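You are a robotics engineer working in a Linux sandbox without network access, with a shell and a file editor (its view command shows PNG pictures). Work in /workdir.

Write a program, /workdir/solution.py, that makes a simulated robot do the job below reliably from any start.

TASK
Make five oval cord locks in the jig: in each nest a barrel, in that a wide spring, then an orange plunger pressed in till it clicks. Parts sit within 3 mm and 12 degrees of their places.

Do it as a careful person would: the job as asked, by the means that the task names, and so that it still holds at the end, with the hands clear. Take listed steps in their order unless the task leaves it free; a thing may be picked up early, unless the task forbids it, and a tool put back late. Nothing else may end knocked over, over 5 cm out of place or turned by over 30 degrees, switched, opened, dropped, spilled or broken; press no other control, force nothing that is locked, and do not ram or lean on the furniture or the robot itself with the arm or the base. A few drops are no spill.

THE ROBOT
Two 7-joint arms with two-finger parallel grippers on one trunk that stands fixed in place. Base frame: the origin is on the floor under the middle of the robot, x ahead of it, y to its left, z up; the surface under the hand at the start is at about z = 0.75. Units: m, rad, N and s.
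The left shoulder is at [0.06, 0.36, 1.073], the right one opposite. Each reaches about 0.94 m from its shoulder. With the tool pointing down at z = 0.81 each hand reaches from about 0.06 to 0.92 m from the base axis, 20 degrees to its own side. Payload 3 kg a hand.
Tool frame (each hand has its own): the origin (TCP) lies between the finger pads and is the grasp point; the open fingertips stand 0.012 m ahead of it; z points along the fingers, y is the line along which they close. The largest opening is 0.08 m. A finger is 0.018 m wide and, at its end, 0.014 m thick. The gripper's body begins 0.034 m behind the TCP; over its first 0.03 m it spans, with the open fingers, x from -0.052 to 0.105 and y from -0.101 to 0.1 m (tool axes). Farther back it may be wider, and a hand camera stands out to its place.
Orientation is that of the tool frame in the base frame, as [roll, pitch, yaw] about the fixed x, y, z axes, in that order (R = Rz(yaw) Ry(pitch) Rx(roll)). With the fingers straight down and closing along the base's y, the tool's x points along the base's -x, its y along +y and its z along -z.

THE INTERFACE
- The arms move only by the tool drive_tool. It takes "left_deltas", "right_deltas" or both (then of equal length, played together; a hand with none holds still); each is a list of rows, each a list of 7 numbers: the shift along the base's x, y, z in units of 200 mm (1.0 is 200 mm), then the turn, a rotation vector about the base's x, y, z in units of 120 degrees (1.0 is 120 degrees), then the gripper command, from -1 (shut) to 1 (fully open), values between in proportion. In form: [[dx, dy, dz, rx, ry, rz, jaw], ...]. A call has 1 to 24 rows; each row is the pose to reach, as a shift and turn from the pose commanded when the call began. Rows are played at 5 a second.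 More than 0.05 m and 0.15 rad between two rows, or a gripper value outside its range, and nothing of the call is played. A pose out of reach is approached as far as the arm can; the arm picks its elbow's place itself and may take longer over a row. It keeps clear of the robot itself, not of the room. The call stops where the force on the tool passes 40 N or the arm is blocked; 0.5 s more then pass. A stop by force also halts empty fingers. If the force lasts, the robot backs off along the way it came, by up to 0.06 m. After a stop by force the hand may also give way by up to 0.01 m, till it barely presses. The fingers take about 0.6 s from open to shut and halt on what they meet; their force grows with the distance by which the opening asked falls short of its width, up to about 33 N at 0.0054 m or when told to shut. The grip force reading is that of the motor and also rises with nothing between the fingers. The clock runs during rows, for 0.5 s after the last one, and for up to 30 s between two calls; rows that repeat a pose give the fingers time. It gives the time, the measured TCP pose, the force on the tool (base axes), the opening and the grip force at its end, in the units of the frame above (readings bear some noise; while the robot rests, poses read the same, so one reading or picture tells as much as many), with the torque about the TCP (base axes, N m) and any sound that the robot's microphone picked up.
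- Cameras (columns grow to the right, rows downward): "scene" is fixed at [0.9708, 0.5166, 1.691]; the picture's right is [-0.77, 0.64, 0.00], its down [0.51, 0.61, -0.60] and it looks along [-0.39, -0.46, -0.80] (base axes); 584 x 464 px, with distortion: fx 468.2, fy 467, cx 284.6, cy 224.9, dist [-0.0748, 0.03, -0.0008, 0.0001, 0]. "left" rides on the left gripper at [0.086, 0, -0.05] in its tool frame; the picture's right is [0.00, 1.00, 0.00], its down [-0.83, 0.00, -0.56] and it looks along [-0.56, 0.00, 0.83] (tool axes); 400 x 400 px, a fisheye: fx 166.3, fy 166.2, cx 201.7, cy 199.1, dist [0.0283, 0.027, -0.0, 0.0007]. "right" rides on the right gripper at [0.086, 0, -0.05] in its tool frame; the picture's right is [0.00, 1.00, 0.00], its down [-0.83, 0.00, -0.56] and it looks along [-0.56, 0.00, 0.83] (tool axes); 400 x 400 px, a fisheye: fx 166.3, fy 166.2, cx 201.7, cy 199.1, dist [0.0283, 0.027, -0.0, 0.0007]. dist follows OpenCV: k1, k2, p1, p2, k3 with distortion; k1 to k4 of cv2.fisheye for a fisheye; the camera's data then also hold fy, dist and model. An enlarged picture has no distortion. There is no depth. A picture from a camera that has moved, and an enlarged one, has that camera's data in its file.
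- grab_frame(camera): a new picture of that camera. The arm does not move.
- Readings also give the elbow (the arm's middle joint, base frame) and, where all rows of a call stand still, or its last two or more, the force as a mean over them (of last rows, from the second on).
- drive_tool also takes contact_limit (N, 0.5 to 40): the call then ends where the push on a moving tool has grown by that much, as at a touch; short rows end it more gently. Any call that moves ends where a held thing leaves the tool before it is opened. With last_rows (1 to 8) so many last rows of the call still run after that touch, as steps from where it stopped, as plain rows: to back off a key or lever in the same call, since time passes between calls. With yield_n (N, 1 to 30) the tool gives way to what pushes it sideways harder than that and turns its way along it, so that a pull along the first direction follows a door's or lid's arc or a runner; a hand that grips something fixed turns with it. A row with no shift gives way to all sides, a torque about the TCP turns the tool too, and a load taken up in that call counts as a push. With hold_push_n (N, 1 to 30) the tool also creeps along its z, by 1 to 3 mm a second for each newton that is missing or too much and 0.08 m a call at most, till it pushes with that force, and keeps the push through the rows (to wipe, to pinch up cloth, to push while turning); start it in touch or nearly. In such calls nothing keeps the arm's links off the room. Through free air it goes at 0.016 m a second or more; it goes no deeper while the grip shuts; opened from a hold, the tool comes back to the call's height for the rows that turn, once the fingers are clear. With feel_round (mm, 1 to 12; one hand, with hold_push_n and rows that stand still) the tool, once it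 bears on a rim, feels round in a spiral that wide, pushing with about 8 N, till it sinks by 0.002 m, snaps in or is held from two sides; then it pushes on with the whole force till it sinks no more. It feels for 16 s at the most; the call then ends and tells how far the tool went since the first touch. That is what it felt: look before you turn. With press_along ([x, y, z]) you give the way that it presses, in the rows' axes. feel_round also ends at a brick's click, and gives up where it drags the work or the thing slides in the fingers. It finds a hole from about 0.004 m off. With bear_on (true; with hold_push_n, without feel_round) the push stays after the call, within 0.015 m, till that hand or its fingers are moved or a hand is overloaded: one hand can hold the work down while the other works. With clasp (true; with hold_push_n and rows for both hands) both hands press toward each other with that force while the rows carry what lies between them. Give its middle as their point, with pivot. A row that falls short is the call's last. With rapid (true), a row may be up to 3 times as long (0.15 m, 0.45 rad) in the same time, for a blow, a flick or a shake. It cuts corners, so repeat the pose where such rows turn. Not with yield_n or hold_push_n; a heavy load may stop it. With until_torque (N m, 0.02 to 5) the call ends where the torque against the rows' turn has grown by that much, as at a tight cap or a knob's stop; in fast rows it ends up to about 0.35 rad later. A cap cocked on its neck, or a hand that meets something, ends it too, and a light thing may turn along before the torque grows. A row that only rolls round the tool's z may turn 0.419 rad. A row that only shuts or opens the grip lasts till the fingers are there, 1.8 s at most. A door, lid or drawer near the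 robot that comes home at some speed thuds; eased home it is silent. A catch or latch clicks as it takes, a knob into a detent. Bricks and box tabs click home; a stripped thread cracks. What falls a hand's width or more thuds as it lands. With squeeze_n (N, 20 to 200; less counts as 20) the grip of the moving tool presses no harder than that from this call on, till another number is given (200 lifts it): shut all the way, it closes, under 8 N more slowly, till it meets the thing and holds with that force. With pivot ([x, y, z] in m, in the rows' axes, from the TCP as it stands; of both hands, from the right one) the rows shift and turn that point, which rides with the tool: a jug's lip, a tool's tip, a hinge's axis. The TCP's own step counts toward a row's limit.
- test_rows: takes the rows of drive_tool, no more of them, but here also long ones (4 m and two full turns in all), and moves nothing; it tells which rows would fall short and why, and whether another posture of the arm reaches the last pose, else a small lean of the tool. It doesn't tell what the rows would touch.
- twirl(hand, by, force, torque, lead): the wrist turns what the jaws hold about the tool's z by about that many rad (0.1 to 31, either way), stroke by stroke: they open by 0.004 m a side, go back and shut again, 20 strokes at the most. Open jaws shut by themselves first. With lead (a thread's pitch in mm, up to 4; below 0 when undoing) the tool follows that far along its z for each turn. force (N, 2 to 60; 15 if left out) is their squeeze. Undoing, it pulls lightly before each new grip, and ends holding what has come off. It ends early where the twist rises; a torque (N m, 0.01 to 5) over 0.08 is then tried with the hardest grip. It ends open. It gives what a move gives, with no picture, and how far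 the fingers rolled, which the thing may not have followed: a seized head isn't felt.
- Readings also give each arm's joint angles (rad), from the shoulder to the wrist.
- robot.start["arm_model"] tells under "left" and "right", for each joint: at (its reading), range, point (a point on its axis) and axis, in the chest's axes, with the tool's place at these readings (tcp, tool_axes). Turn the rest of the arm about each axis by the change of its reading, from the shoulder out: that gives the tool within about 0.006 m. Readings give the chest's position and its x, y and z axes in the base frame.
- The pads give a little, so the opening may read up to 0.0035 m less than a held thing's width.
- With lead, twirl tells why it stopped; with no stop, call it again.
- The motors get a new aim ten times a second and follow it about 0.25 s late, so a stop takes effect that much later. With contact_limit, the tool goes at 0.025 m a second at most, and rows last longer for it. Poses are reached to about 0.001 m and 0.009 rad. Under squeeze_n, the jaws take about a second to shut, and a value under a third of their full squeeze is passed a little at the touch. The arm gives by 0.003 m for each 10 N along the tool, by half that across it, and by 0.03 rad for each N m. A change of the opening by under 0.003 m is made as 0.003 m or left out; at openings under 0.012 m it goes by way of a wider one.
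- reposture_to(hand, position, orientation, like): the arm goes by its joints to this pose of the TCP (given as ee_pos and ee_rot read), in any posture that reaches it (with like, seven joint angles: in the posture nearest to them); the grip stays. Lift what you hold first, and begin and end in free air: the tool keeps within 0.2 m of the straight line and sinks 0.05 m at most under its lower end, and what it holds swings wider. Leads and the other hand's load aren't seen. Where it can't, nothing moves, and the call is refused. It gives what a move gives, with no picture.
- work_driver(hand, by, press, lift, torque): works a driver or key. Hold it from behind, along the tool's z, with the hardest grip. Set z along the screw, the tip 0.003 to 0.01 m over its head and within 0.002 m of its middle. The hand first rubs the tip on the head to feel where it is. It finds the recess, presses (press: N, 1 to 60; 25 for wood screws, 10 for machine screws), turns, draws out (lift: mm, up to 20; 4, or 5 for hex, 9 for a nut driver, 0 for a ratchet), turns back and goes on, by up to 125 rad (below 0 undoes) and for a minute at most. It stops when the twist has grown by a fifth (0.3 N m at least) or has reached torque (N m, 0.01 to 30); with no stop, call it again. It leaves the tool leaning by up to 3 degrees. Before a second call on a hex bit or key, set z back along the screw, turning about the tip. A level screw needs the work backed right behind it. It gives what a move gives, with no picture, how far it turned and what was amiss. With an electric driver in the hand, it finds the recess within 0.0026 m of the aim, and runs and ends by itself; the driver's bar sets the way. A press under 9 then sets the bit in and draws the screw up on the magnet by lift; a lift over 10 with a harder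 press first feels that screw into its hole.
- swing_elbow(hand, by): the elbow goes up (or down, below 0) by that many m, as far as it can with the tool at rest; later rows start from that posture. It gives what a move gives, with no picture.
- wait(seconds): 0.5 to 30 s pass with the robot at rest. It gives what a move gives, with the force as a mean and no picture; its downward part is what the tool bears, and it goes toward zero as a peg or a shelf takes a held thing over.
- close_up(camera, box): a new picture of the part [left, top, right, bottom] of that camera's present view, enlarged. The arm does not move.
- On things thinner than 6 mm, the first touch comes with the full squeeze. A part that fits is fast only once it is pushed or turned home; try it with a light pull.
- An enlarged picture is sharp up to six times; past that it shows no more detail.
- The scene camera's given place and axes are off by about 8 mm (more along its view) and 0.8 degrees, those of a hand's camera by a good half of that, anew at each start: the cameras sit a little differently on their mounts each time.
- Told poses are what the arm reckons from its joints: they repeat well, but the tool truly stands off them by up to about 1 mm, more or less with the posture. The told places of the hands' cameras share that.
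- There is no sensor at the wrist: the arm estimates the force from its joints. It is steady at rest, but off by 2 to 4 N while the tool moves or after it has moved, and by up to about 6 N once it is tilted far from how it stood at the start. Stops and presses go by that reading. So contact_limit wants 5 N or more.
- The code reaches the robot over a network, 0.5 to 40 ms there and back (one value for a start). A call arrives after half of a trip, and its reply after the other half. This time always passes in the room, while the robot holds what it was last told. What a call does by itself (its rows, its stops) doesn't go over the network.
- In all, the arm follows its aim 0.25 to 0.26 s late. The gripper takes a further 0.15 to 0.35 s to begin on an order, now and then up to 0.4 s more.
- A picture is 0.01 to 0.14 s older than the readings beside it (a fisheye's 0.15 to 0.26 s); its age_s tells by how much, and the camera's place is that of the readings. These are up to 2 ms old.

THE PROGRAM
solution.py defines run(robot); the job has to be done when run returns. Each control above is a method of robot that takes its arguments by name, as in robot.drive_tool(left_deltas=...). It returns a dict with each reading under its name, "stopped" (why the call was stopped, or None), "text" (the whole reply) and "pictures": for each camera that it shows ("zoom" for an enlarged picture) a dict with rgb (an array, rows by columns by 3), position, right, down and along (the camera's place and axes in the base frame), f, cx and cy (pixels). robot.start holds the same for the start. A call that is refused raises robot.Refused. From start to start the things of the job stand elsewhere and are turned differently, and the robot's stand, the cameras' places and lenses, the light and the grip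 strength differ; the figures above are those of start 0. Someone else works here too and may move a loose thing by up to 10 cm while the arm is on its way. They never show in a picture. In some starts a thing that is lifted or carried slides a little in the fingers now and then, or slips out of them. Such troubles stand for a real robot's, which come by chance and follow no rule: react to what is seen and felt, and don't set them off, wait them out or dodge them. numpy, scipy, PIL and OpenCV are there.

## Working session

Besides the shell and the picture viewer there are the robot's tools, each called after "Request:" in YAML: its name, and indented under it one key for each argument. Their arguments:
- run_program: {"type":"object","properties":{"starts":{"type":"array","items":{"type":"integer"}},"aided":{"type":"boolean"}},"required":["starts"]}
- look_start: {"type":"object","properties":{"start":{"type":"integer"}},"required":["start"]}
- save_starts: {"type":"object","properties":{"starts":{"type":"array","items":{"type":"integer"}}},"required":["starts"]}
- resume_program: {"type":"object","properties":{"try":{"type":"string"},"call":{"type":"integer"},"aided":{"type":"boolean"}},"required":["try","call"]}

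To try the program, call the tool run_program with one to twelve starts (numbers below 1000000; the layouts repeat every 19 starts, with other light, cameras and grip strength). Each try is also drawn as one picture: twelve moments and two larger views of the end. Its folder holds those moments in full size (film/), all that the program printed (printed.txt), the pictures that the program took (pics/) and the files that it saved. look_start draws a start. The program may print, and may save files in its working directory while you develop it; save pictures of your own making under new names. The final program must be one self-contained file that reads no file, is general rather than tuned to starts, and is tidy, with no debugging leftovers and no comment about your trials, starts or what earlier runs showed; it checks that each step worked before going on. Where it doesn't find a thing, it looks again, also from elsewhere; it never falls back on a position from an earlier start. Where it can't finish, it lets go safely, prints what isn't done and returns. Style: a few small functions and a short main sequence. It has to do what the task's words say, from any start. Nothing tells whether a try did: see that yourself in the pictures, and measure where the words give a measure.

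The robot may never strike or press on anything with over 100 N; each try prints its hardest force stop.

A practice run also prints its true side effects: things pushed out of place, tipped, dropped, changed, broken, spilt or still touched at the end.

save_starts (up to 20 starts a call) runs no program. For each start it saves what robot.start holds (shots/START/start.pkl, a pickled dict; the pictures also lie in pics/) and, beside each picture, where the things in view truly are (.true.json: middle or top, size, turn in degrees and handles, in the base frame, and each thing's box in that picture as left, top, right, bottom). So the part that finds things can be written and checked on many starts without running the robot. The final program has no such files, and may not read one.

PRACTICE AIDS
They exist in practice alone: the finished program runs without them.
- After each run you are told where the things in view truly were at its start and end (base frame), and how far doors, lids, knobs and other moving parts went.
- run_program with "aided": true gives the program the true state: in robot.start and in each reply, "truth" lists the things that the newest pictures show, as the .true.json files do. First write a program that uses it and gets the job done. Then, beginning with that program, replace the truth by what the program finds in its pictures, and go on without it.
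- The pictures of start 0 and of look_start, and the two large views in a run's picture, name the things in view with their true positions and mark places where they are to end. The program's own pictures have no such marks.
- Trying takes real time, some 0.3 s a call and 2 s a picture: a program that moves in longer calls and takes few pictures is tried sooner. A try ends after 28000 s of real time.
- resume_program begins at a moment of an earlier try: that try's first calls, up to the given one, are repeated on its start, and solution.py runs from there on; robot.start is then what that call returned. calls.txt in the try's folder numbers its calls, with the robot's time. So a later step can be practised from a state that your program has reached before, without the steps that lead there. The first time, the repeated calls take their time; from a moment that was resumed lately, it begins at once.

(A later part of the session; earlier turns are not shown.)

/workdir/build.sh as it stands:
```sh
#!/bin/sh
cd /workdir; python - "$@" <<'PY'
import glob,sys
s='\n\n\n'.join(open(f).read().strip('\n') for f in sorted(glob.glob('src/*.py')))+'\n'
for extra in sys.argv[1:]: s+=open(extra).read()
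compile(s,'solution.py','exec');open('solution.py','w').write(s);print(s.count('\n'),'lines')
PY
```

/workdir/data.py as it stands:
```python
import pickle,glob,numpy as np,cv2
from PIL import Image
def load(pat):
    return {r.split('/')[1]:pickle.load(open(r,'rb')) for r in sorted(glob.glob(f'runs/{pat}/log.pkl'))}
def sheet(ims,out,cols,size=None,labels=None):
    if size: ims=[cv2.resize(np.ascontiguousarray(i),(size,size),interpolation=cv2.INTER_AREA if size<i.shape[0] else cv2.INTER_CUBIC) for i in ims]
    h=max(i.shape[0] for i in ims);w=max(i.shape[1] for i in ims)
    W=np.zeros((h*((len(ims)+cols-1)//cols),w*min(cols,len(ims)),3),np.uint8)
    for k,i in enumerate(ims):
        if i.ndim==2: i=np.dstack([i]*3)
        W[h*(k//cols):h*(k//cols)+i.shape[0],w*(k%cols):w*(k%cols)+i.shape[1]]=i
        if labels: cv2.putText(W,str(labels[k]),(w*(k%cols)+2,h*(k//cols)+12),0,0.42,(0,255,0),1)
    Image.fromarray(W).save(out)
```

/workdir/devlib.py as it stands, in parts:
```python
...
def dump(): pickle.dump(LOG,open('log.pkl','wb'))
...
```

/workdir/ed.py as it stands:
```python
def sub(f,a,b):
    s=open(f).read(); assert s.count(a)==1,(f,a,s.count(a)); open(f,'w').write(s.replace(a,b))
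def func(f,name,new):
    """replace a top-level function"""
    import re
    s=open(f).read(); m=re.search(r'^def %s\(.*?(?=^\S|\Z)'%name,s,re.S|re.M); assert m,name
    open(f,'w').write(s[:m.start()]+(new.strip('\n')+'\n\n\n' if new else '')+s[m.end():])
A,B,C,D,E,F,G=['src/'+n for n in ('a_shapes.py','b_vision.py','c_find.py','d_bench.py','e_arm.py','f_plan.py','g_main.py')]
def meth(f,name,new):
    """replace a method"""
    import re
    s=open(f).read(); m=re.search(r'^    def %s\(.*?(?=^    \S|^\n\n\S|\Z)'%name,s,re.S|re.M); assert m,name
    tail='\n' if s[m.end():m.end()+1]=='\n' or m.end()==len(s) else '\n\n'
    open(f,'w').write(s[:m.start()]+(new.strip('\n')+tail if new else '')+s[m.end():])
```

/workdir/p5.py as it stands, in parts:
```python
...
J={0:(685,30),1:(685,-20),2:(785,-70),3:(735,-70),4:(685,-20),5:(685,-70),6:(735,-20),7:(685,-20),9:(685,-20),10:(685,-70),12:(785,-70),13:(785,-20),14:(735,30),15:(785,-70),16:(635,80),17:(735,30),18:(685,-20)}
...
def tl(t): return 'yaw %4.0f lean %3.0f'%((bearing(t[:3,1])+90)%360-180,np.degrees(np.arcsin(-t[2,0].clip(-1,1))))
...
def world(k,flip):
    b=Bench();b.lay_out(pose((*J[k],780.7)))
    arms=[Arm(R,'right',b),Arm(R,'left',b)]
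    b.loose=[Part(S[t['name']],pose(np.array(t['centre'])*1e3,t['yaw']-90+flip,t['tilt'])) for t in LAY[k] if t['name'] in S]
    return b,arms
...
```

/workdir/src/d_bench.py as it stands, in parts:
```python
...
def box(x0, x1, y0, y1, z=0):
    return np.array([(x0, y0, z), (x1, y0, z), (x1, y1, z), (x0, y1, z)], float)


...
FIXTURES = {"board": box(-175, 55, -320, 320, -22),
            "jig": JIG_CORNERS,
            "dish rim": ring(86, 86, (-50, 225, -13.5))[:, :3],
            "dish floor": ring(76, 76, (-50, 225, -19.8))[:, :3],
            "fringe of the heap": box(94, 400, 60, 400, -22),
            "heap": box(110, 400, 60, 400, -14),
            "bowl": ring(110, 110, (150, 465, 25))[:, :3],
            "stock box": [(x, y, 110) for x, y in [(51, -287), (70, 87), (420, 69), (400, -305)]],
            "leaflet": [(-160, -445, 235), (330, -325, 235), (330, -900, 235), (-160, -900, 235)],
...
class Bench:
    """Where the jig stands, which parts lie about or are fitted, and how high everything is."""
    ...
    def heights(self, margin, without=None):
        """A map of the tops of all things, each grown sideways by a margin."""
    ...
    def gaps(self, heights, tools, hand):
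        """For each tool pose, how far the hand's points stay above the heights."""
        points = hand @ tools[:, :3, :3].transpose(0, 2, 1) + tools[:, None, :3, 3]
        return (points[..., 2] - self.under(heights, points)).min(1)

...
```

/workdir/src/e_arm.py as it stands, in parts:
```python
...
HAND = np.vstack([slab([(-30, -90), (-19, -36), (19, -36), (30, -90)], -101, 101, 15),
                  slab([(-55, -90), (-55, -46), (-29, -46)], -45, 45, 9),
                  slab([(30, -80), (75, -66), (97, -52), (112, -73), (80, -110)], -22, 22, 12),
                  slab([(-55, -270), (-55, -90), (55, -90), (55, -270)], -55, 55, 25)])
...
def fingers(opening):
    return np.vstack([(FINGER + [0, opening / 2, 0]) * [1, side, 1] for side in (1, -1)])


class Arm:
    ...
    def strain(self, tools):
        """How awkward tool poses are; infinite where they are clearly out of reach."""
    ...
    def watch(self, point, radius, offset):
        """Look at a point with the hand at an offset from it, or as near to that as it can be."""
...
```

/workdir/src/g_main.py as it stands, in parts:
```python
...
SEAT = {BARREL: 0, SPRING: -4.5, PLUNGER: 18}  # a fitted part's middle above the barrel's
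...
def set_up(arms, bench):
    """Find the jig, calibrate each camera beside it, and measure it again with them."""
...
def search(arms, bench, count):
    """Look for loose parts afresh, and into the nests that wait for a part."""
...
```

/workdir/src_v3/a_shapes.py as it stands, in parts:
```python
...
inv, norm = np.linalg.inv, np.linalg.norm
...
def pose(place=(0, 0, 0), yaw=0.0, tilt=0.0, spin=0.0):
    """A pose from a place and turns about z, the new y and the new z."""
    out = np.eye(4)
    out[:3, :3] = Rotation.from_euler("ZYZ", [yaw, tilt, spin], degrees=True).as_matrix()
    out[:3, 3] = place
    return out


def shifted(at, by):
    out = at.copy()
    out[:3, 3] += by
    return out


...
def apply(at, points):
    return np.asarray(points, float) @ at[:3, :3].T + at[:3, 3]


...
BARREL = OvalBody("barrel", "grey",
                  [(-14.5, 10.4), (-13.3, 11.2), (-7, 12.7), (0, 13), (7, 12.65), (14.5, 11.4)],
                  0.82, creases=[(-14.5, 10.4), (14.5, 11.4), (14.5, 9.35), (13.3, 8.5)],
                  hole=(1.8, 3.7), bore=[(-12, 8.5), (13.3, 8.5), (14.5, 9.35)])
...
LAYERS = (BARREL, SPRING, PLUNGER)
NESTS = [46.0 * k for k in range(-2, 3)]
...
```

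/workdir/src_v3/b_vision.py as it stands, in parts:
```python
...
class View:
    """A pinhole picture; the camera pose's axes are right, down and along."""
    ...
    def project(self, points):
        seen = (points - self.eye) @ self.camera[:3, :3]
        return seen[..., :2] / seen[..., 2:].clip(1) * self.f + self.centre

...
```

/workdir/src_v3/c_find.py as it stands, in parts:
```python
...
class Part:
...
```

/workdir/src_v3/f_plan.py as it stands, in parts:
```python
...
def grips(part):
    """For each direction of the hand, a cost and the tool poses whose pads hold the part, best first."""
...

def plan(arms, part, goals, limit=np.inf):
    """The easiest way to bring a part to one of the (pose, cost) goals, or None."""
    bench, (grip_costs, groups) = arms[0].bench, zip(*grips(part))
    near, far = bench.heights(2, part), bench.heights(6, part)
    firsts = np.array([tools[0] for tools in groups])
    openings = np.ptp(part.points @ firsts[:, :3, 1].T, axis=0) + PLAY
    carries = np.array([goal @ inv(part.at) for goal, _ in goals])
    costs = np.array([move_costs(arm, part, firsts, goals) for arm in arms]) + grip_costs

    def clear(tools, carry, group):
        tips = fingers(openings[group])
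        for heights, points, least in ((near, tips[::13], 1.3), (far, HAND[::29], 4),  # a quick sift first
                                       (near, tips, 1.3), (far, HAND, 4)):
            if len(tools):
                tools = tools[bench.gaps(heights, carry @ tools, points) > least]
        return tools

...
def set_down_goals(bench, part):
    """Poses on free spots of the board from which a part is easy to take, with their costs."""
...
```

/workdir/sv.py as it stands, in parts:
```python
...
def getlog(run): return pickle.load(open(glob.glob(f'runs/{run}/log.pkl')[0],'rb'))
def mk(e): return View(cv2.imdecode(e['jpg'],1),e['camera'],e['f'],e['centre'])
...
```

```bash
cd /workdir; cat > q1.py <<'E'
import pickle,glob,numpy as np,re
LAY=pickle.load(open('layouts.pkl','rb'))
names=set();boxes={}
for f in sorted(glob.glob('runs/0[12]*/log.pkl')):
    k=int(re.search(r'start(\d+)',f)[1])%19
    L=pickle.load(open(f,'rb'))
    for e in L:
        if 'tag' not in e or 'pick' in e['tag']: break
        for t in e['truth']:
            names.add(t['name'])
            if t['name']=='wide spring':
                S=[s for s in LAY[k] if s['name']=='wide spring']
                if len(S)<5 and all(np.linalg.norm(np.subtract(s['centre'],t['centre']))>.008 for s in S):
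                    LAY[k].append(t);print(k,f,t)
            if 'box' in t['name'] or 'tub' in t['name']: boxes[k,t['name']]=t
pickle.dump(LAY,open('layouts.pkl','wb'))
print(names)
for k in sorted(boxes): print(k,boxes[k])
print({k:sum(s['name']=='wide spring' for s in LAY[k]) for k in LAY})
E
python q1.py
```

```text
13 runs/012_start13/log.pkl {'name': 'wide spring', 'centre': [0.837, 0.197, 0.766], 'size': [0.012, 0.011, 0.015], 'yaw': 86.0, 'tilt': 0, 'foot_top_z': [0.759, 0.774]}
13 runs/012_start13/log.pkl {'name': 'wide spring', 'centre': [0.774, 0.309, 0.757], 'size': [0.012, 0.011, 0.015], 'yaw': 176.0, 'tilt': 0, 'foot_top_z': [0.75, 0.765]}
13 runs/012_start13/log.pkl {'name': 'wide spring', 'centre': [0.856, 0.266, 0.756], 'size': [0.012, 0.011, 0.015], 'yaw': 99.0, 'tilt': 90, 'foot_top_z': [0.748, 0.763]}
15 runs/012_start15/log.pkl {'name': 'wide spring', 'centre': [0.829, 0.092, 0.766], 'size': [0.012, 0.011, 0.015], 'yaw': -95.0, 'tilt': 0, 'foot_top_z': [0.759, 0.774]}
15 runs/012_start15/log.pkl {'name': 'wide spring', 'centre': [0.834, 0.176, 0.766], 'size': [0.012, 0.011, 0.015], 'yaw': 49.0, 'tilt': 0, 'foot_top_z': [0.759, 0.774]}
7 runs/012_start7/log.pkl {'name': 'wide spring', 'centre': [0.749, 0.093, 0.757], 'size': [0.012, 0.011, 0.015], 'yaw': 173.0, 'tilt': 0, 'foot_top_z': [0.75, 0.765]}
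8 runs/012_start8/log.pkl {'name': 'wide spring', 'centre': [0.654, 0.032, 0.766], 'size': [0.012, 0.011, 0.015], 'yaw': 129.0, 'tilt': 0, 'foot_top_z': [0.759, 0.774]}
8 runs/012_start8/log.pkl {'name': 'wide spring', 'centre': [0.684, 0.146, 0.766], 'size': [0.012, 0.011, 0.015], 'yaw': -12.0, 'tilt': 0, 'foot_top_z': [0.759, 0.774]}
11 runs/014_start11/log.pkl {'name': 'wide spring', 'centre': [0.797, 0.005, 0.757], 'size': [0.012, 0.011, 0.015], 'yaw': -83.0, 'tilt': 0, 'foot_top_z': [0.75, 0.765]}
11 runs/014_start11/log.pkl {'name': 'wide spring', 'centre': [0.781, 0.062, 0.766], 'size': [0.012, 0.011, 0.015], 'yaw': 140.0, 'tilt': 0, 'foot_top_z': [0.759, 0.774]}
{'oval barrel', 'cord lock board', 'cord lock barrel', 'frosted stock box', 'wide spring', 'nest jig', 'cord lock plunger', 'oval plunger', 'cord lock leaflet'}
(7, 'frosted stock box') {'name': 'frosted stock box', 'centre': [0.916, -0.128, 0.82], 'size': [0.374, 0.349, 0.14], 'yaw': -93.0, 'tilt': 0, 'foot_top_z': [0.75, 0.89]}
(8, 'frosted stock box') {'name': 'frosted stock box', 'centre': [0.866, -0.228, 0.82], 'size': [0.374, 0.349, 0.14], 'yaw': -93.0, 'tilt': 0, 'foot_top_z': [0.75, 0.89]}
(9, 'frosted stock box') {'name': 'frosted stock box', 'centre': [0.916, -0.128, 0.82], 'size': [0.374, 0.349, 0.14], 'yaw': -93.0, 'tilt': 0, 'foot_top_z': [0.75, 0.89]}
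(11, 'frosted stock box') {'name': 'frosted stock box', 'centre': [0.966, -0.228, 0.82], 'size': [0.374, 0.349, 0.14], 'yaw': -93.0, 'tilt': 0, 'foot_top_z': [0.75, 0.89]}
(13, 'frosted stock box') {'name': 'frosted stock box', 'centre': [1.016, -0.128, 0.82], 'size': [0.374, 0.349, 0.14], 'yaw': -93.0, 'tilt': 0, 'foot_top_z': [0.75, 0.89]}
(15, 'frosted stock box') {'name': 'frosted stock box', 'centre': [1.016, -0.178, 0.82], 'size': [0.374, 0.349, 0.14], 'yaw': -93.0, 'tilt': 0, 'foot_top_z': [0.75, 0.89]}
{0: 5, 1: 5, 2: 5, 3: 5, 4: 5, 5: 5, 6: 5, 7: 5, 8: 5, 9: 5, 10: 5, 11: 5, 12: 5, 13: 5, 14: 5, 15: 5, 16: 5, 17: 5, 18: 5}
```

```bash
cd /workdir; cat > q2.py <<'E'
from p5 import *
import re
ims=[];labs=[]
for run in ['023_start45','023_start49','023_start44','023_start47','023_start48','023_start51']:
    k=int(re.search(r'start(\d+)',run)[1])%19
    L=getlog(run);jig=pose((*J[k],780.7))
    for cx,cy in [(70,87),(51,-287)]:
        c=apply(jig,(cx,cy,109.3));cand=[]
        for i,e in enumerate(L):
            if i<7: continue
            cam=e['camera'];s=(c-cam[:3,3])@cam[:3,:3]
            if s[2]<20: continue
            u=s[:2]/s[2]*e['f']+e['centre']
            if (u>15).all() and (u<385).all(): cand.append(((cam[2,3]-890)/norm(s),i))
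        print(run,cx,sorted(cand)[::-1][:4])
        for q,i in sorted(cand)[::-1][:1]:
            v=mk(L[i]);g=np.stack(np.meshgrid(np.linspace(50,-50,400),np.linspace(50,-50,400),indexing='ij'),-1)
            P=c+np.dstack([g,0*g[...,0]])
            im=cv2.remap(v.rgb,np.float32(v.project(P)),None,cv2.INTER_CUBIC)
            poly=np.array(FIXTURES['stock box'])[:,:2]-[cx,cy]
            cv2.polylines(im,[np.int32(200-4*poly[:,::-1])],True,(255,0,0),1)
            ims.append(im);labs.append('%s %d %.2f'%(run,i,q))
sheet(ims,'pics/a.png',4,labels=labs)
E
python q2.py
```

```text
023_start45 70 []
023_start45 51 []
023_start49 70 [(np.float64(-0.40686935429846555), 184), (np.float64(-0.4151603973870991), 207)]
023_start49 51 []
023_start44 70 [(np.float64(-0.3790537481453811), 147)]
023_start44 51 []
023_start47 70 [(np.float64(-0.4301836575353812), 141)]
023_start47 51 []
023_start48 70 [(np.float64(-0.4192854874243786), 205)]
023_start48 51 []
023_start51 70 []
023_start51 51 []
```

```bash
cd /workdir; cat x3.py; cat > x4.py <<'E'


def run(robot):
    import pickle
    bench = Bench()
    arms = right, left = Arm(robot, "right", bench), Arm(robot, "left", bench)
    right.other, left.other = left, right
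    set_up(arms, bench)
    out = []
    for arm, c in [(left, (70, 87, 109.3)), (right, (60, -100, 109.3)), (right, (51, -287, 109.3))]:
        for off in [(-70, 0, 120), (-40, 50, 110), (-130, 30, 60)]:
            v = arm.watch(apply(bench.jig, c), 60, off)
            out.append((c, v.rgb, v.camera, v.f, v.centre))
    pickle.dump((bench.jig, out), open("box.pkl", "wb"))
E
./build.sh x4.py
```

```text
np.set_printoptions(precision=1, suppress=True, linewidth=200)
def _poses():
    poly=np.float32(np.array(FIXTURES['stock box'])[:,:2]+[635,80])
    def margin(t):
        P=apply(t,HAND);return min(-cv2.pointPolygonTest(poly,(float(p[0]),float(p[1])),True) for p in P[P[:,2]<890.7])
    for yaw,lean,p in ((27,20,(648.1,-194,815)),(-3,20,(655,-120,815)),(-3,0,(635,-120,830)),(87,0,(585,-120,842)),(-3,-15,(570,-120,800))):
        fw=pose(yaw=27 if yaw==27 else 0)[:3,0]
        t=tool_pose(p,yaw,lean)
        for _ in range(3): t=shifted(t,(margin(t)-14)*fw)
        yield yaw,lean,[(g:=shifted(t,2*k*fw),margin(g)) for k in range(7)]
def run(robot):
    bench = Bench()
    arms = right, left = Arm(robot, "right", bench), Arm(robot, "left", bench)
    right.other, left.other = left, right
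    bench.lay_out(pose((635,80,780.7)))
    F=open('log.txt','w');right.opening=30
    for yaw,lean,gs in _poses():
        right.travel(shifted(gs[0][0],50*UP))
        for g,m in gs:
            right.play([*straight(right.tool,shifted(g,20*UP),5),shifted(g,20*UP)])
            left_=right.lower(g,2,6);r=right.reading
            print(yaw,lean,g[:3,3],'margin %.1f'%m,'left %.1f'%left_,r['right_contact_force'],(r['stopped'] or '')[:70],file=F,flush=True)
            right.lift(20)
            if left_>2: break
1235 lines
```

Request:
run_program:
  starts: [45]
  aided: true

```text
start 45: the program ran to its end; ended at 73 s after 41 calls; force stops 0; side effects: none; picture: runs/024_start45/film.png
truly, at the start (base frame, m): oval barrel middle [0.511, -0.241, 0.773], turned -137.0 degrees; wide spring middle [0.5, 0.014, 0.757], turned -25.0 degrees; oval barrel middle [0.644, -0.177, 0.773], turned 64.0 degrees; oval barrel middle [0.536, 0.221, 0.773], turned 145.0 degrees; wide spring middle [0.658, 0.308, 0.757], turned -26.0 degrees; oval barrel middle [0.618, 0.106, 0.773], turned 48.0 degrees; wide spring middle [0.536, 0.072, 0.766], turned 145.0 degrees; oval barrel middle [0.625, -0.106, 0.773], turned -40.0 degrees; wide spring middle [0.62, 0.2, 0.768], turned -39.0 degrees; oval plunger middle [0.502, -0.324, 0.762], turned -105.0 degrees; oval plunger middle [0.612, -0.065, 0.766], turned -19.0 degrees; oval plunger middle [0.617, 0.044, 0.766], turned 96.0 degrees; oval plunger middle [0.636, -0.293, 0.766], turned 120.0 degrees; oval plunger middle [0.588, -0.197, 0.766], turned -49.0 degrees; cord lock barrel middle [0.736, 0.352, 0.758], turned -149.0 degrees; cord lock plunger middle [0.778, 0.232, 0.754], turned 30.0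 degrees
truly, at the end (base frame, m): oval barrel middle [0.511, -0.241, 0.773], turned -137.0 degrees; wide spring middle [0.5, 0.014, 0.757], turned -25.0 degrees; oval barrel middle [0.644, -0.177, 0.773], turned 64.0 degrees; wide spring middle [0.749, 0.093, 0.757], turned 173.0 degrees; oval barrel middle [0.536, 0.221, 0.773], turned 145.0 degrees; wide spring middle [0.658, 0.308, 0.757], turned -26.0 degrees; oval barrel middle [0.618, 0.106, 0.773], turned 48.0 degrees; wide spring middle [0.536, 0.072, 0.766], turned 145.0 degrees; oval barrel middle [0.625, -0.106, 0.773], turned -40.0 degrees; wide spring middle [0.62, 0.2, 0.768], turned -39.0 degrees; oval plunger middle [0.502, -0.324, 0.762], turned -105.0 degrees; oval plunger middle [0.612, -0.065, 0.766], turned -19.0 degrees; oval plunger middle [0.617, 0.044, 0.766], turned 96.0 degrees; oval plunger middle [0.636, -0.293, 0.766], turned 120.0 degrees; oval plunger middle [0.588, -0.197, 0.766], turned -49.0 degrees; cord lock leaflet middle [0.773, -0.491, 0.883], turned -165.0 degrees
```

```bash
cd /workdir; cat > q3.py <<'E'
from p5 import *
jig,out=pickle.load(open('runs/024_start45/box.pkl','rb'));print(jig)
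jig=pose((685,-20,780.7))
ims=[]
for (cx,cy,cz),*a in out:
    v=View(*a);c=apply(jig,(cx,cy,cz))
    g=np.stack(np.meshgrid(np.linspace(66.67,-66.67,400),np.linspace(66.67,-66.67,400),indexing='ij'),-1)
    P=c+np.dstack([g,0*g[...,0]])
    im=cv2.remap(v.rgb,np.float32(v.project(P)),None,cv2.INTER_CUBIC)
    poly=np.array(FIXTURES['stock box'])[:,:2]-[cx,cy]
    cv2.polylines(im,[np.int32(200-3*poly[:,::-1])],True,(255,0,0),1)
    for i in range(20,400,30):
        for j in range(20,400,30): cv2.circle(im,(i,j),1,(0,255,0),-1)
    ims.append(im)
sheet(ims,'pics/a.png',3)
E
python q3.py
```

```text
[[  1.    -0.    -0.   684.78]
 [  0.     1.     0.   -21.31]
 [  0.    -0.     1.   780.59]
 [  0.     0.     0.     1.  ]]
```

View /workdir/pics/a.png

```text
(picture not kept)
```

```bash
cd /workdir; sed -n 228,330p runs/023_start48/log.txt | grep 'PLAN\|SURVEY\|MISHAP\|inspect' | cut -c1-220; sed -n 124,150p runs/023_start48/log.txt | grep 'PLAN\|SURVEY\|MISHAP\|inspect' | cut -c1-220; python sv.py 023_start48 "[100,101,158,159]" 4 350
```

```text
1107.5   fit #159 inspect PLUNGER 0.79 [499.6 -34.7 759.5] yaw -178 tilt 84 err [-0.4  0.3  0.5] yaw 1 tilt -0
1107.5 PLAN plunger (500,-35) tilt 84 cpu 0.6 None
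1107.5 PLAN plunger (500,-35) tilt 84 cpu 1.0 None
1107.5 MISHAP no grip on the plunger is free
1184.1 SURVEY cpu 32 p0.77(495,-12) p0.70(598,-18) p0.70(500,-35) s0.46(657,-17) s0.45(651,-190) s0.43(651,46) s0.42(807,192) s0.41(657,27)
1210.6   fit #177 inspect PLUNGER 0.78 [597.1 -18.1 766.6] yaw -179 tilt 85 err [ 0.1 -0.1  0.6] yaw -0 tilt -0
1210.6   fit #177 inspect PLUNGER 0.78 [597.1 -18.1 766.6] yaw -179 tilt 85 err [ 0.1 -0.1  0.6] yaw -0 tilt -0
1210.6 PLAN plunger (597,-18) tilt 85 cpu 0.6 None
1217.1 PLAN plunger (597,-18) tilt 85 cpu 0.9 left yaw -89 lean 0 -> [594.7   9.3 767.2] yaw -90 tilt 85 yaw 0 lean 0 held [-9.   0.   8.8]
1248.6   fit #180 inspect PLUNGER 0.75 [594.4   8.7 766.4] yaw -90 tilt 84 err [-0.6 -0.3  0.4] yaw -0 tilt -1
1248.6   fit #180 inspect PLUNGER 0.75 [594.3   8.7 766.5] yaw -90 tilt 84 err [-0.7 -0.3  0.5] yaw -0 tilt -1
1255.6 PLAN plunger (594,9) tilt 84 cpu 1.0 None
1255.6 PLAN plunger (594,9) tilt 84 cpu 0.7 left yaw 1 lean 0 -> [594.7   9.3 767.2] yaw -90 tilt 85 yaw 0 lean 1 held [-9.  -0.   8.9]
1286.2   fit #183 inspect PLUNGER 0.82 [595.3   7.9 766.7] yaw -91 tilt 85 err [-0.7 -1.1  0.7] yaw -0 tilt 0
1286.2   fit #183 inspect PLUNGER 0.82 [595.3   7.9 766.7] yaw -91 tilt 85 err [-0.7 -1.1  0.7] yaw -0 tilt 0
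1291.9 PLAN plunger (595,8) tilt 85 cpu 0.7 right yaw 179 lean -40 -> [685.3 -71.3 805.9] yaw 90 tilt 0 yaw 9 lean 45 held [ 2.4  0.  13.3]
1355.5   fit #191 inspect PLUNGER 0.78 [493.9 -12.3 758.2] yaw 140 tilt 85 err [-0.1 -0.3  0.2] yaw 0 tilt -0
1355.5   fit #191 inspect PLUNGER 0.78 [493.9 -12.3 758.2] yaw 140 tilt 85 err [-0.1 -0.3  0.2] yaw 0 tilt -0
1355.5 PLAN plunger (494,-12) tilt 85 cpu 0.6 None
1355.5 PLAN plunger (494,-12) tilt 85 cpu 1.0 right yaw -23 lean 5 -> [554.7  29.4 767.2] yaw -90 tilt 85 yaw 106 lean -6 held [-9.  -0.3  9. ]
1390.1   fit #194 inspect PLUNGER 0.81 [556.4  30.7 766.6] yaw -84 tilt 85 err [ 0.4 -0.3  0.6] yaw -1 tilt 0
1390.1   fit #194 inspect PLUNGER 0.81 [556.4  30.7 766.6] yaw -84 tilt 85 err [ 0.4 -0.3  0.6] yaw -1 tilt -0
1390.1 PLAN plunger (556,31) tilt 85 cpu 0.7 right yaw -173 lean -50 -> [685.9 -24.6 805.8] yaw 90 tilt 0 yaw 9 lean 35 held [ 0.2  0.  13.4]
1456.7   fit #202 inspect PLUNGER 0.81 [482.1 -61.8 757.5] yaw -147 tilt 85 err [0.1 0.2 0.5] yaw 0 tilt 0
1456.7   fit #202 inspect PLUNGER 0.81 [482.1 -61.8 757.6] yaw -147 tilt 85 err [0.1 0.2 0.6] yaw 0 tilt 0
1456.7 PLAN plunger (482,-62) tilt 85 cpu 0.6 right yaw 122 lean -30 -> [684.9  20.  806.2] yaw 90 tilt 0 yaw -8 lean 55 held [ 4.4  0.  13.1]
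 650.6 PLAN spring (769,200) tilt 89 cpu 0.5 None
 650.6 PLAN spring (769,200) tilt 89 cpu 1.0 None
 650.6 MISHAP no grip on the spring is free
 723.6 SURVEY cpu 33 p0.84(493,-354) p0.83(628,-89) p0.75(494,-12) p0.70(500,-35) p0.69(598,-18) s0.69(767,201) s0.63(595,283) s0.45(650,-189) s0.43(454,33) s0.42(825,294) s0.42(650,46)
 759.1   fit #119 inspect SPRING 0.85 [597.6 283.  757.6] yaw 64 tilt 1 err [ 0.6 -1.   0.6] yaw 0 tilt 1
 759.1 PLAN spring (598,283) tilt 1 cpu 0.6 left yaw 106 lean 5 -> [685.9 -24.6 801.8] yaw 60 tilt 0 yaw -30 lean 6 held [-5.  0. 13.]
```

View /workdir/pics/a.png

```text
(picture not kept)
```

```bash
cd /workdir; cp -r src src_v4; python - <<'E'
from ed import *
sub(D,'''[(x, y, 110) for x, y in [(51, -287), (70, 87), (420, 69), (400, -305)]],''',
'''[(x, y, 110) for x, y in [(69, -288), (55, -281), (50, -267), (67, 67),
                                                   (74, 81), (88, 86), (420, 69), (400, -305)]],''')
sub(F,'def plan(arms, part, goals, limit=np.inf):','def plan(arms, part, goals, limit=np.inf, margin=6):')
sub(F,'bench.heights(2, part), bench.heights(6, part)','bench.heights(2, part), bench.heights(margin, part)')
E
cat > q4.py <<'E'
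from p5 import *
for dx,dy in [(0,0),(0,-2),(2,-2),(-2,-2),(0,-6),(0,-12),(0,12),(0,9)]:
  for n in (0,4):
    b,arms=world(7,0)
    b.loose=[p for p in b.loose if p.shape is not BARREL]
    for i,y in enumerate(NESTS): b.nests[y]=[Part(s,b.jig@pose((0,y,4.8+SEAT[s]))) for s in LAYERS[:1+(i<n)]]
    p=b.loose[-1];p.at=shifted(p.at,(dx,dy,0));s=''
    for mg in (6,4,2):
        m=plan(arms,p,set_down_goals(b,p),margin=mg)
        s+=' | %d '%mg+('NONE' if m is None else '%s %s %s'%(m.arm.side,tl(m.tool),(inv(m.tool)@p.at)[:3,3].round()))
    print(dx,dy,s);break
E
python q4.py
```

```text
0 0  | 6 NONE | 4 NONE | 2 NONE
0 -2  | 6 NONE | 4 NONE | 2 NONE
2 -2  | 6 NONE | 4 NONE | 2 NONE
-2 -2  | 6 NONE | 4 NONE | 2 NONE
0 -6  | 6 NONE | 4 NONE | 2 NONE
0 -12  | 6 NONE | 4 NONE | 2 NONE
0 12  | 6 NONE | 4 NONE | 2 NONE
0 9  | 6 NONE | 4 NONE | 2 NONE
```

```bash
cd /workdir; grep 'PLAN spring (7[45][0-9],9' -A8 runs/012_start7/log.txt | cut -c1-200; grep 'PLAN spring (79[0-9],[0-9])' -A4 runs/014_start11/log.txt runs/023_start49/log.txt | cut -c1-220; cat > q5.py <<'E'
from p5 import *
b,arms=world(7,0)
print([(p.shape.name,p.place) for p in b.loose])
b.loose=[p for p in b.loose if p.shape is not BARREL]
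for i,y in enumerate(NESTS): b.nests[y]=[Part(s,b.jig@pose((0,y,4.8+SEAT[s]))) for s in LAYERS[:1]]
p=b.loose[-1]
near=b.heights(2,p)
for mg in (6,2):
  far=b.heights(mg,p);out=[]
  for c,tools in grips(p):
    g1=b.gaps(near,tools,fingers(19));g2=b.gaps(far,tools,HAND)
    q=np.minimum(g1-1.3,g2-4);i=q.argmax();out.append((q[i],c,tl(tools[i]),g1[i],g2[i],(inv(tools[i])@p.at)[:3,3].round(),[round(float(a.strain(tools[i])),1) for a in arms]))
  out.sort(key=lambda o:(o[0]<0,o[1] if o[0]>0 else -o[0]))
  print(mg,sum(o[0]>0 for o in out))
  for o in out[:8]: print(o)
E
python q5.py
```

```text
 458.0 PLAN spring (750,93) tilt 1 cpu 3.2 left yaw -58 lean 30 -> [685.8 -20.2 801.8] yaw 0 tilt 0 yaw 0 lean 30 held [10.  -0.  14.9]
 467.0   fit #75 pick/carry SPRING 0.72 [749.3  93.9 759. ] yaw -87 tilt 1 err [0.3 0.9 2. ] yaw 0 tilt 1
 470.1   lower left 0.4
 472.0   grip 0.0 -> 10.4 [-0.1  1.   0.5  1.7 -0.2  0.2 -0.7]
 478.7   fit #76 insert/carry SUNK[BARREL] 0.81 [686.2 -20.1 786.8] yaw 90 tilt 0 err [ 0.2 -0.1  1.8] yaw 0 tilt 0
 478.7   fit #77 see_held/insert HELD_SPRING 0.70 [685.6 -20.1 832.6] yaw -59 tilt 2 err [-0.4 -0.1  1.6] yaw 0 tilt 1
 480.9   fit #78 see_held/insert HELD_SPRING 0.68 [686.4 -19.8 812.2] yaw -60 tilt 0 err [-0.6  0.2  1.2] yaw 0 tilt -3
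 485.6   lower left -0.9
 487.5   grip 16.4 -> 16.4 [ 0.8  0.8 -0.3  1.7 -0.3  0.3  0.9]
runs/014_start11/log.txt: 633.5 PLAN spring (798,4) tilt 1 cpu 0.7 None
runs/014_start11/log.txt: 633.5 PLAN spring (798,4) tilt 1 cpu 1.5 None
runs/014_start11/log.txt- 633.5 MISHAP no grip on the spring is free
runs/014_start11/log.txt- 744.3 SURVEY cpu 68 p0.78(736,-365) p0.78(655,-185) p0.76(678,-134) p0.68(685,-322) p0.61(613,-113) s0.93(660,212) s0.63(782,61) s0.61(797,5) s0.44(892,54) s0.43(700,-241) s0.43(714,-242) s0.42(
runs/014_start11/log.txt- 751.3   fit #96 see_fitted SUNK[BARREL] 0.73 [ 735.5 -121.5  785.6] yaw 90 tilt 1 err [-0.5 -1.5  0.6] yaw -1 tilt 1
runs/014_start11/log.txt- 751.3   fit #96 see_fitted SPRING 0.06 [ 733.4 -122.2  781. ] yaw 90 tilt 1 err [-2.6 43.8 -0. ] yaw 0 tilt 1
--
runs/014_start11/log.txt: 884.8 PLAN spring (798,4) tilt 1 cpu 1.4 None
runs/014_start11/log.txt: 884.8 PLAN spring (798,4) tilt 1 cpu 2.0 left yaw -46 lean 15 -> [585.  -21.1 767.7] yaw -90 tilt 0 yaw -30 lean 14 held [ 6.   0.  15.9]
runs/014_start11/log.txt- 893.4   fit #121 pick/carry SPRING 0.74 [798.2   4.  758. ] yaw 11 tilt 1 err [ 1.2 -1.   1. ] yaw 0 tilt 1
runs/014_start11/log.txt- 896.6   lower left 0.3
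runs/014_start11/log.txt- 898.5   grip 0.0 -> 10.4 [ 0.3  1.2  0.3  1.  -0.2  0.7 -0.3]
runs/014_start11/log.txt- 906.9   fit #122 see_held/set_down HELD_SPRING 0.65 [585.2 -21.2 782.3] yaw 33 tilt 0 err [ 1.2 -1.2  0.3] yaw 0 tilt -1
--
runs/023_start49/log.txt: 593.0 PLAN spring (798,5) tilt 1 cpu 0.6 None
runs/023_start49/log.txt: 593.0 PLAN spring (798,5) tilt 1 cpu 0.8 None
runs/023_start49/log.txt- 593.0 MISHAP no grip on the spring is free
runs/023_start49/log.txt- 671.1 SURVEY cpu 35 p0.83(654,-185) p0.82(737,-364) p0.80(678,-133) p0.76(685,-321) p0.73(613,-111) s0.91(659,214) s0.70(780,63) s0.64(796,6) s0.41(702,2) s0.41(850,158)
runs/023_start49/log.txt- 676.3   fit #94 see_fitted SUNK[BARREL] 0.72 [ 735.2 -119.7  786.1] yaw 90 tilt 0 err [0.2 0.3 1.1] yaw -0 tilt 0
runs/023_start49/log.txt- 676.3   fit #94 see_fitted SPRING 0.04 [ 733.5 -120.   781.6] yaw 60 tilt 0 err [-2.5 45.   0.6] yaw 0 tilt 0
--
runs/023_start49/log.txt: 803.0 PLAN spring (798,6) tilt 0 cpu 0.6 None
runs/023_start49/log.txt: 803.0 PLAN spring (798,6) tilt 0 cpu 0.9 left yaw -63 lean 25 -> [585.5 -19.7 767.4] yaw -90 tilt 0 yaw -45 lean 25 held [ 9.  -0.  14.9]
runs/023_start49/log.txt- 812.0   lower left 0.6
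runs/023_start49/log.txt- 812.0   fit #119 pick/carry SPRING 0.78 [798.1   5.2 758.3] yaw 9 tilt 0 err [1.1 0.2 1.3] yaw 0 tilt 0
runs/023_start49/log.txt- 815.0   lower left -0.3
runs/023_start49/log.txt- 816.9   grip 0.0 -> 10.9 [ 0.1  1.2  0.5  1.1 -0.3  0.6 -0.7]
[('barrel', array([ 511., -241.,  773.])), ('spring', array([500.,  14., 757.])), ('barrel', array([ 644., -177.,  773.])), ('barrel', array([536., 221., 773.])), ('spring', array([658., 308., 757.])), ('barrel', array([618., 106., 773.])), ('spring', array([536.,  72., 766.])), ('barrel', array([ 625., -106.,  773.])), ('spring', array([620., 200., 768.])), ('plunger', array([ 502., -324.,  762.])), ('plunger', array([612., -65., 766.])), ('plunger', array([617.,  44., 766.])), ('plunger', array([ 636., -293.,  766.])), ('plunger', array([ 588., -197.,  766.])), ('spring', array([749.,  93., 757.]))]
6 0
(np.float64(-1.001935995678241), np.float64(8.0), 'yaw  -67 lean  30', np.float64(0.29806400432175906), np.float64(3.223689846525872), array([ 8.,  0., 15.]), [inf, 0.7])
(np.float64(-1.501935995678241), np.float64(8.0), 'yaw  -82 lean  30', np.float64(-0.20193599567824094), np.float64(2.723689846525872), array([ 7.,  0., 15.]), [inf, 0.9])
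(np.float64(-1.7679613994624106), np.float64(1.0000000000000002), 'yaw  -67 lean  30', np.float64(-0.46796139946241055), np.float64(2.4576644427417023), array([ 8.,  0., 14.]), [inf, 0.7])
(np.float64(-2.5387045112631768), np.float64(8.0), 'yaw  -97 lean  35', np.float64(-0.4897089468665854), np.float64(1.4612954887368232), array([ 7.,  0., 15.]), [inf, 1.3])
(np.float64(-2.7679613994624104), np.float64(1.0), 'yaw  -82 lean  30', np.float64(-1.4679613994624106), np.float64(1.4576644427417023), array([ 6.,  0., 14.]), [inf, 0.9])
(np.float64(-2.916798416365782), np.float64(8.0), 'yaw  -67 lean  25', np.float64(-1.616798416365782), np.float64(7.066134248448748), array([ 3.,  0., 15.]), [inf, 0.6])
(np.float64(-3.8314329919029433), np.float64(1.0000000000000007), 'yaw  -97 lean  35', np.float64(-1.782437427506352), np.float64(0.16856700809705671), array([ 6., -0., 14.]), [inf, 1.3])
(np.float64(-4.00001220703125), np.float64(2.7763900207685614e-16), 'yaw  -67 lean  30', np.float64(-2.70001220703125), np.float64(0.22561363517286281), array([ 7.,  0., 12.]), [inf, 0.7])
2 0
(np.float64(-0.001935995678240987), np.float64(8.0), 'yaw  -82 lean  30', np.float64(1.298064004321759), np.float64(4.223689846525872), array([10.,  0., 15.]), [inf, 0.9])
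(np.float64(-0.001935995678240987), np.float64(8.0), 'yaw  -67 lean  30', np.float64(1.298064004321759), np.float64(4.223689846525872), array([10.,  0., 15.]), [inf, 0.7])
(np.float64(-0.8037071076623079), np.float64(8.0), 'yaw  -67 lean  25', np.float64(0.49629289233769214), np.float64(9.179225557152222), array([ 8.,  0., 15.]), [inf, 0.6])
(np.float64(-0.8179752022100502), np.float64(8.0), 'yaw  -97 lean  35', np.float64(1.2310203621865412), np.float64(3.18202479778995), array([10.,  0., 15.]), [inf, 1.3])
(np.float64(-1.2679613994624106), np.float64(1.0), 'yaw  -82 lean  30', np.float64(0.032038600537589446), np.float64(2.9576644427417023), array([ 9., -0., 14.]), [inf, 0.9])
(np.float64(-1.2679613994624106), np.float64(1.0000000000000002), 'yaw  -67 lean  30', np.float64(0.032038600537589446), np.float64(2.9576644427417023), array([ 9., -0., 14.]), [inf, 0.7])
(np.float64(-2.0326331564394193), np.float64(1.0), 'yaw  -67 lean  25', np.float64(-0.7326331564394195), np.float64(7.95029950837511), array([ 7.,  0., 14.]), [inf, 0.6])
(np.float64(-2.916798416365782), np.float64(8.0), 'yaw  -82 lean  25', np.float64(-1.616798416365782), np.float64(10.696492920798278), array([ 3.,  0., 15.]), [inf, 0.7])
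```

```bash
cd /workdir; python - <<'E'
from ed import *
sub(F,'''def plan(arms, part, goals, limit=np.inf, margin=6):
    """The easiest way to bring a part to one of the (pose, cost) goals, or None."""''',
'''def plan(arms, part, goals, limit=np.inf, margin=6):
    """The easiest way, with a margin round the hand, to bring a part to a (pose, cost) goal; or None."""''')
sub(F,'bench.heights(2, part), bench.heights(margin, part)','bench.heights(round(margin / 3), part), bench.heights(margin, part)')
sub(F,'''        for heights, points, least in ((near, tips[::13], 1.3), (far, HAND[::29], 4),  # a quick sift first
                                       (near, tips, 1.3), (far, HAND, 4)):
            if len(tools):
                tools = tools[bench.gaps(heights, carry @ tools, points) > least]''',
'''        for heights, points, share in ((near, tips[::13], 0.22), (far, HAND[::29], 0.67),  # a quick sift
                                       (near, tips, 0.22), (far, HAND, 0.67)):
            if len(tools):
                tools = tools[bench.gaps(heights, carry @ tools, points) > share * margin]''')
E
cat > q4.py <<'E'
from p5 import *
rng=np.random.default_rng(0)
for dy in (0,0,0,0,0,0,0,0,12,12,12,12,-8,-8):
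    b,arms=world(7,0)
    b.loose=[p for p in b.loose if p.shape is not BARREL]
    for i,y in enumerate(NESTS): b.nests[y]=[Part(s,b.jig@pose((0,y,4.8+SEAT[s]))) for s in LAYERS[:1]]
    d=rng.normal(0,1,3)+[0,dy,0.5]
    p=b.loose[-1];p.at=shifted(p.at,d)@pose(yaw=rng.uniform(0,360));s=''
    for mg in (6,3,2,1):
        m=plan(arms,p,set_down_goals(b,p),margin=mg)
        s+=' | %d '%mg+('NONE' if m is None else '%s %s'%(tl(m.tool),(inv(m.tool)@p.at)[:3,3].round()))
    print(d.round(1),s)
E
python q4.py
```

```text
[ 0.1 -0.1  1.1]  | 6 yaw  -61 lean  30 [10.  0. 15.] | 3 yaw  -61 lean  30 [ 8.  0. 14.] | 2 yaw  -61 lean  30 [ 8.  0. 14.] | 1 yaw  -61 lean  25 [ 7.  0. 14.]
[-0.5  0.4  1.8]  | 6 yaw  -74 lean  30 [ 8.  0. 14.] | 3 yaw  -59 lean  30 [ 9.  0. 13.] | 2 yaw  -59 lean  25 [ 6.  0. 14.] | 1 yaw  -59 lean  25 [ 8.  0. 13.]
[-0.7 -1.3 -0.1]  | 6 NONE | 3 yaw  -66 lean  30 [ 9.  0. 15.] | 2 yaw  -66 lean  30 [ 9.  0. 15.] | 1 yaw  -66 lean  25 [ 8.  0. 15.]
[-2.3 -0.2 -0.7]  | 6 NONE | 3 NONE | 2 yaw  -64 lean  30 [10. -0. 15.] | 1 yaw  -64 lean  30 [10. -0. 15.]
[-0.5 -0.3  0.9]  | 6 NONE | 3 yaw  -65 lean  30 [ 9. -0. 14.] | 2 yaw  -65 lean  30 [ 8. -0. 14.] | 1 yaw  -65 lean  25 [ 8.  0. 14.]
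[-0.1  1.4 -0.2]  | 6 NONE | 3 yaw  -59 lean  30 [10. -0. 15.] | 2 yaw  -59 lean  25 [ 9.  0. 15.] | 1 yaw  -59 lean  25 [ 8.  0. 15.]
[ 0.9  0.1 -0.2]  | 6 NONE | 3 yaw  -59 lean  30 [10.  0. 15.] | 2 yaw  -59 lean  30 [ 9.  0. 15.] | 1 yaw  -59 lean  25 [ 8.  0. 15.]
[-0.5  0.2 -0.5]  | 6 NONE | 3 yaw  -62 lean  30 [10.  0. 15.] | 2 yaw  -62 lean  30 [10.  0. 15.] | 1 yaw  -62 lean  25 [ 9.  0. 15.]
[-0.2 12.5  0.7]  | 6 yaw  -75 lean  20 [ 8.  0. 15.] | 3 yaw  -60 lean  30 [ 9.  0. 14.] | 2 yaw  -60 lean  20 [ 8.  0. 14.] | 1 yaw  -60 lean  20 [ 8.  0. 14.]
[-0.7 11.9  1.3]  | 6 yaw  -58 lean  20 [ 4.  0. 16.] | 3 yaw  -58 lean  20 [ 7. -0. 14.] | 2 yaw  -58 lean  20 [ 7. -0. 14.] | 1 yaw  -58 lean  15 [ 4.  0. 14.]
[-1.3 13.5  1.8]  | 6 yaw  -65 lean  20 [ 7.  0. 14.] | 3 yaw  -65 lean  15 [ 4.  0. 14.] | 2 yaw  -65 lean   5 [-6.  0. 14.] | 1 yaw  -65 lean  15 [ 6.  0. 13.]
[ 0.3 11.7  2. ]  | 6 yaw  -68 lean  20 [ 7. -0. 14.] | 3 yaw  -53 lean  20 [ 5.  0. 14.] | 2 yaw  -68 lean  15 [ 3.  0. 14.] | 1 yaw  -68 lean  10 [-1. -0. 14.]
[ 1.8 -6.7  0.9]  | 6 NONE | 3 NONE | 2 yaw  -71 lean  30 [ 7.  0. 15.] | 1 yaw  -71 lean  30 [ 8.  0. 14.]
[-0.  -7.3 -0.8]  | 6 NONE | 3 NONE | 2 NONE | 1 NONE
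```

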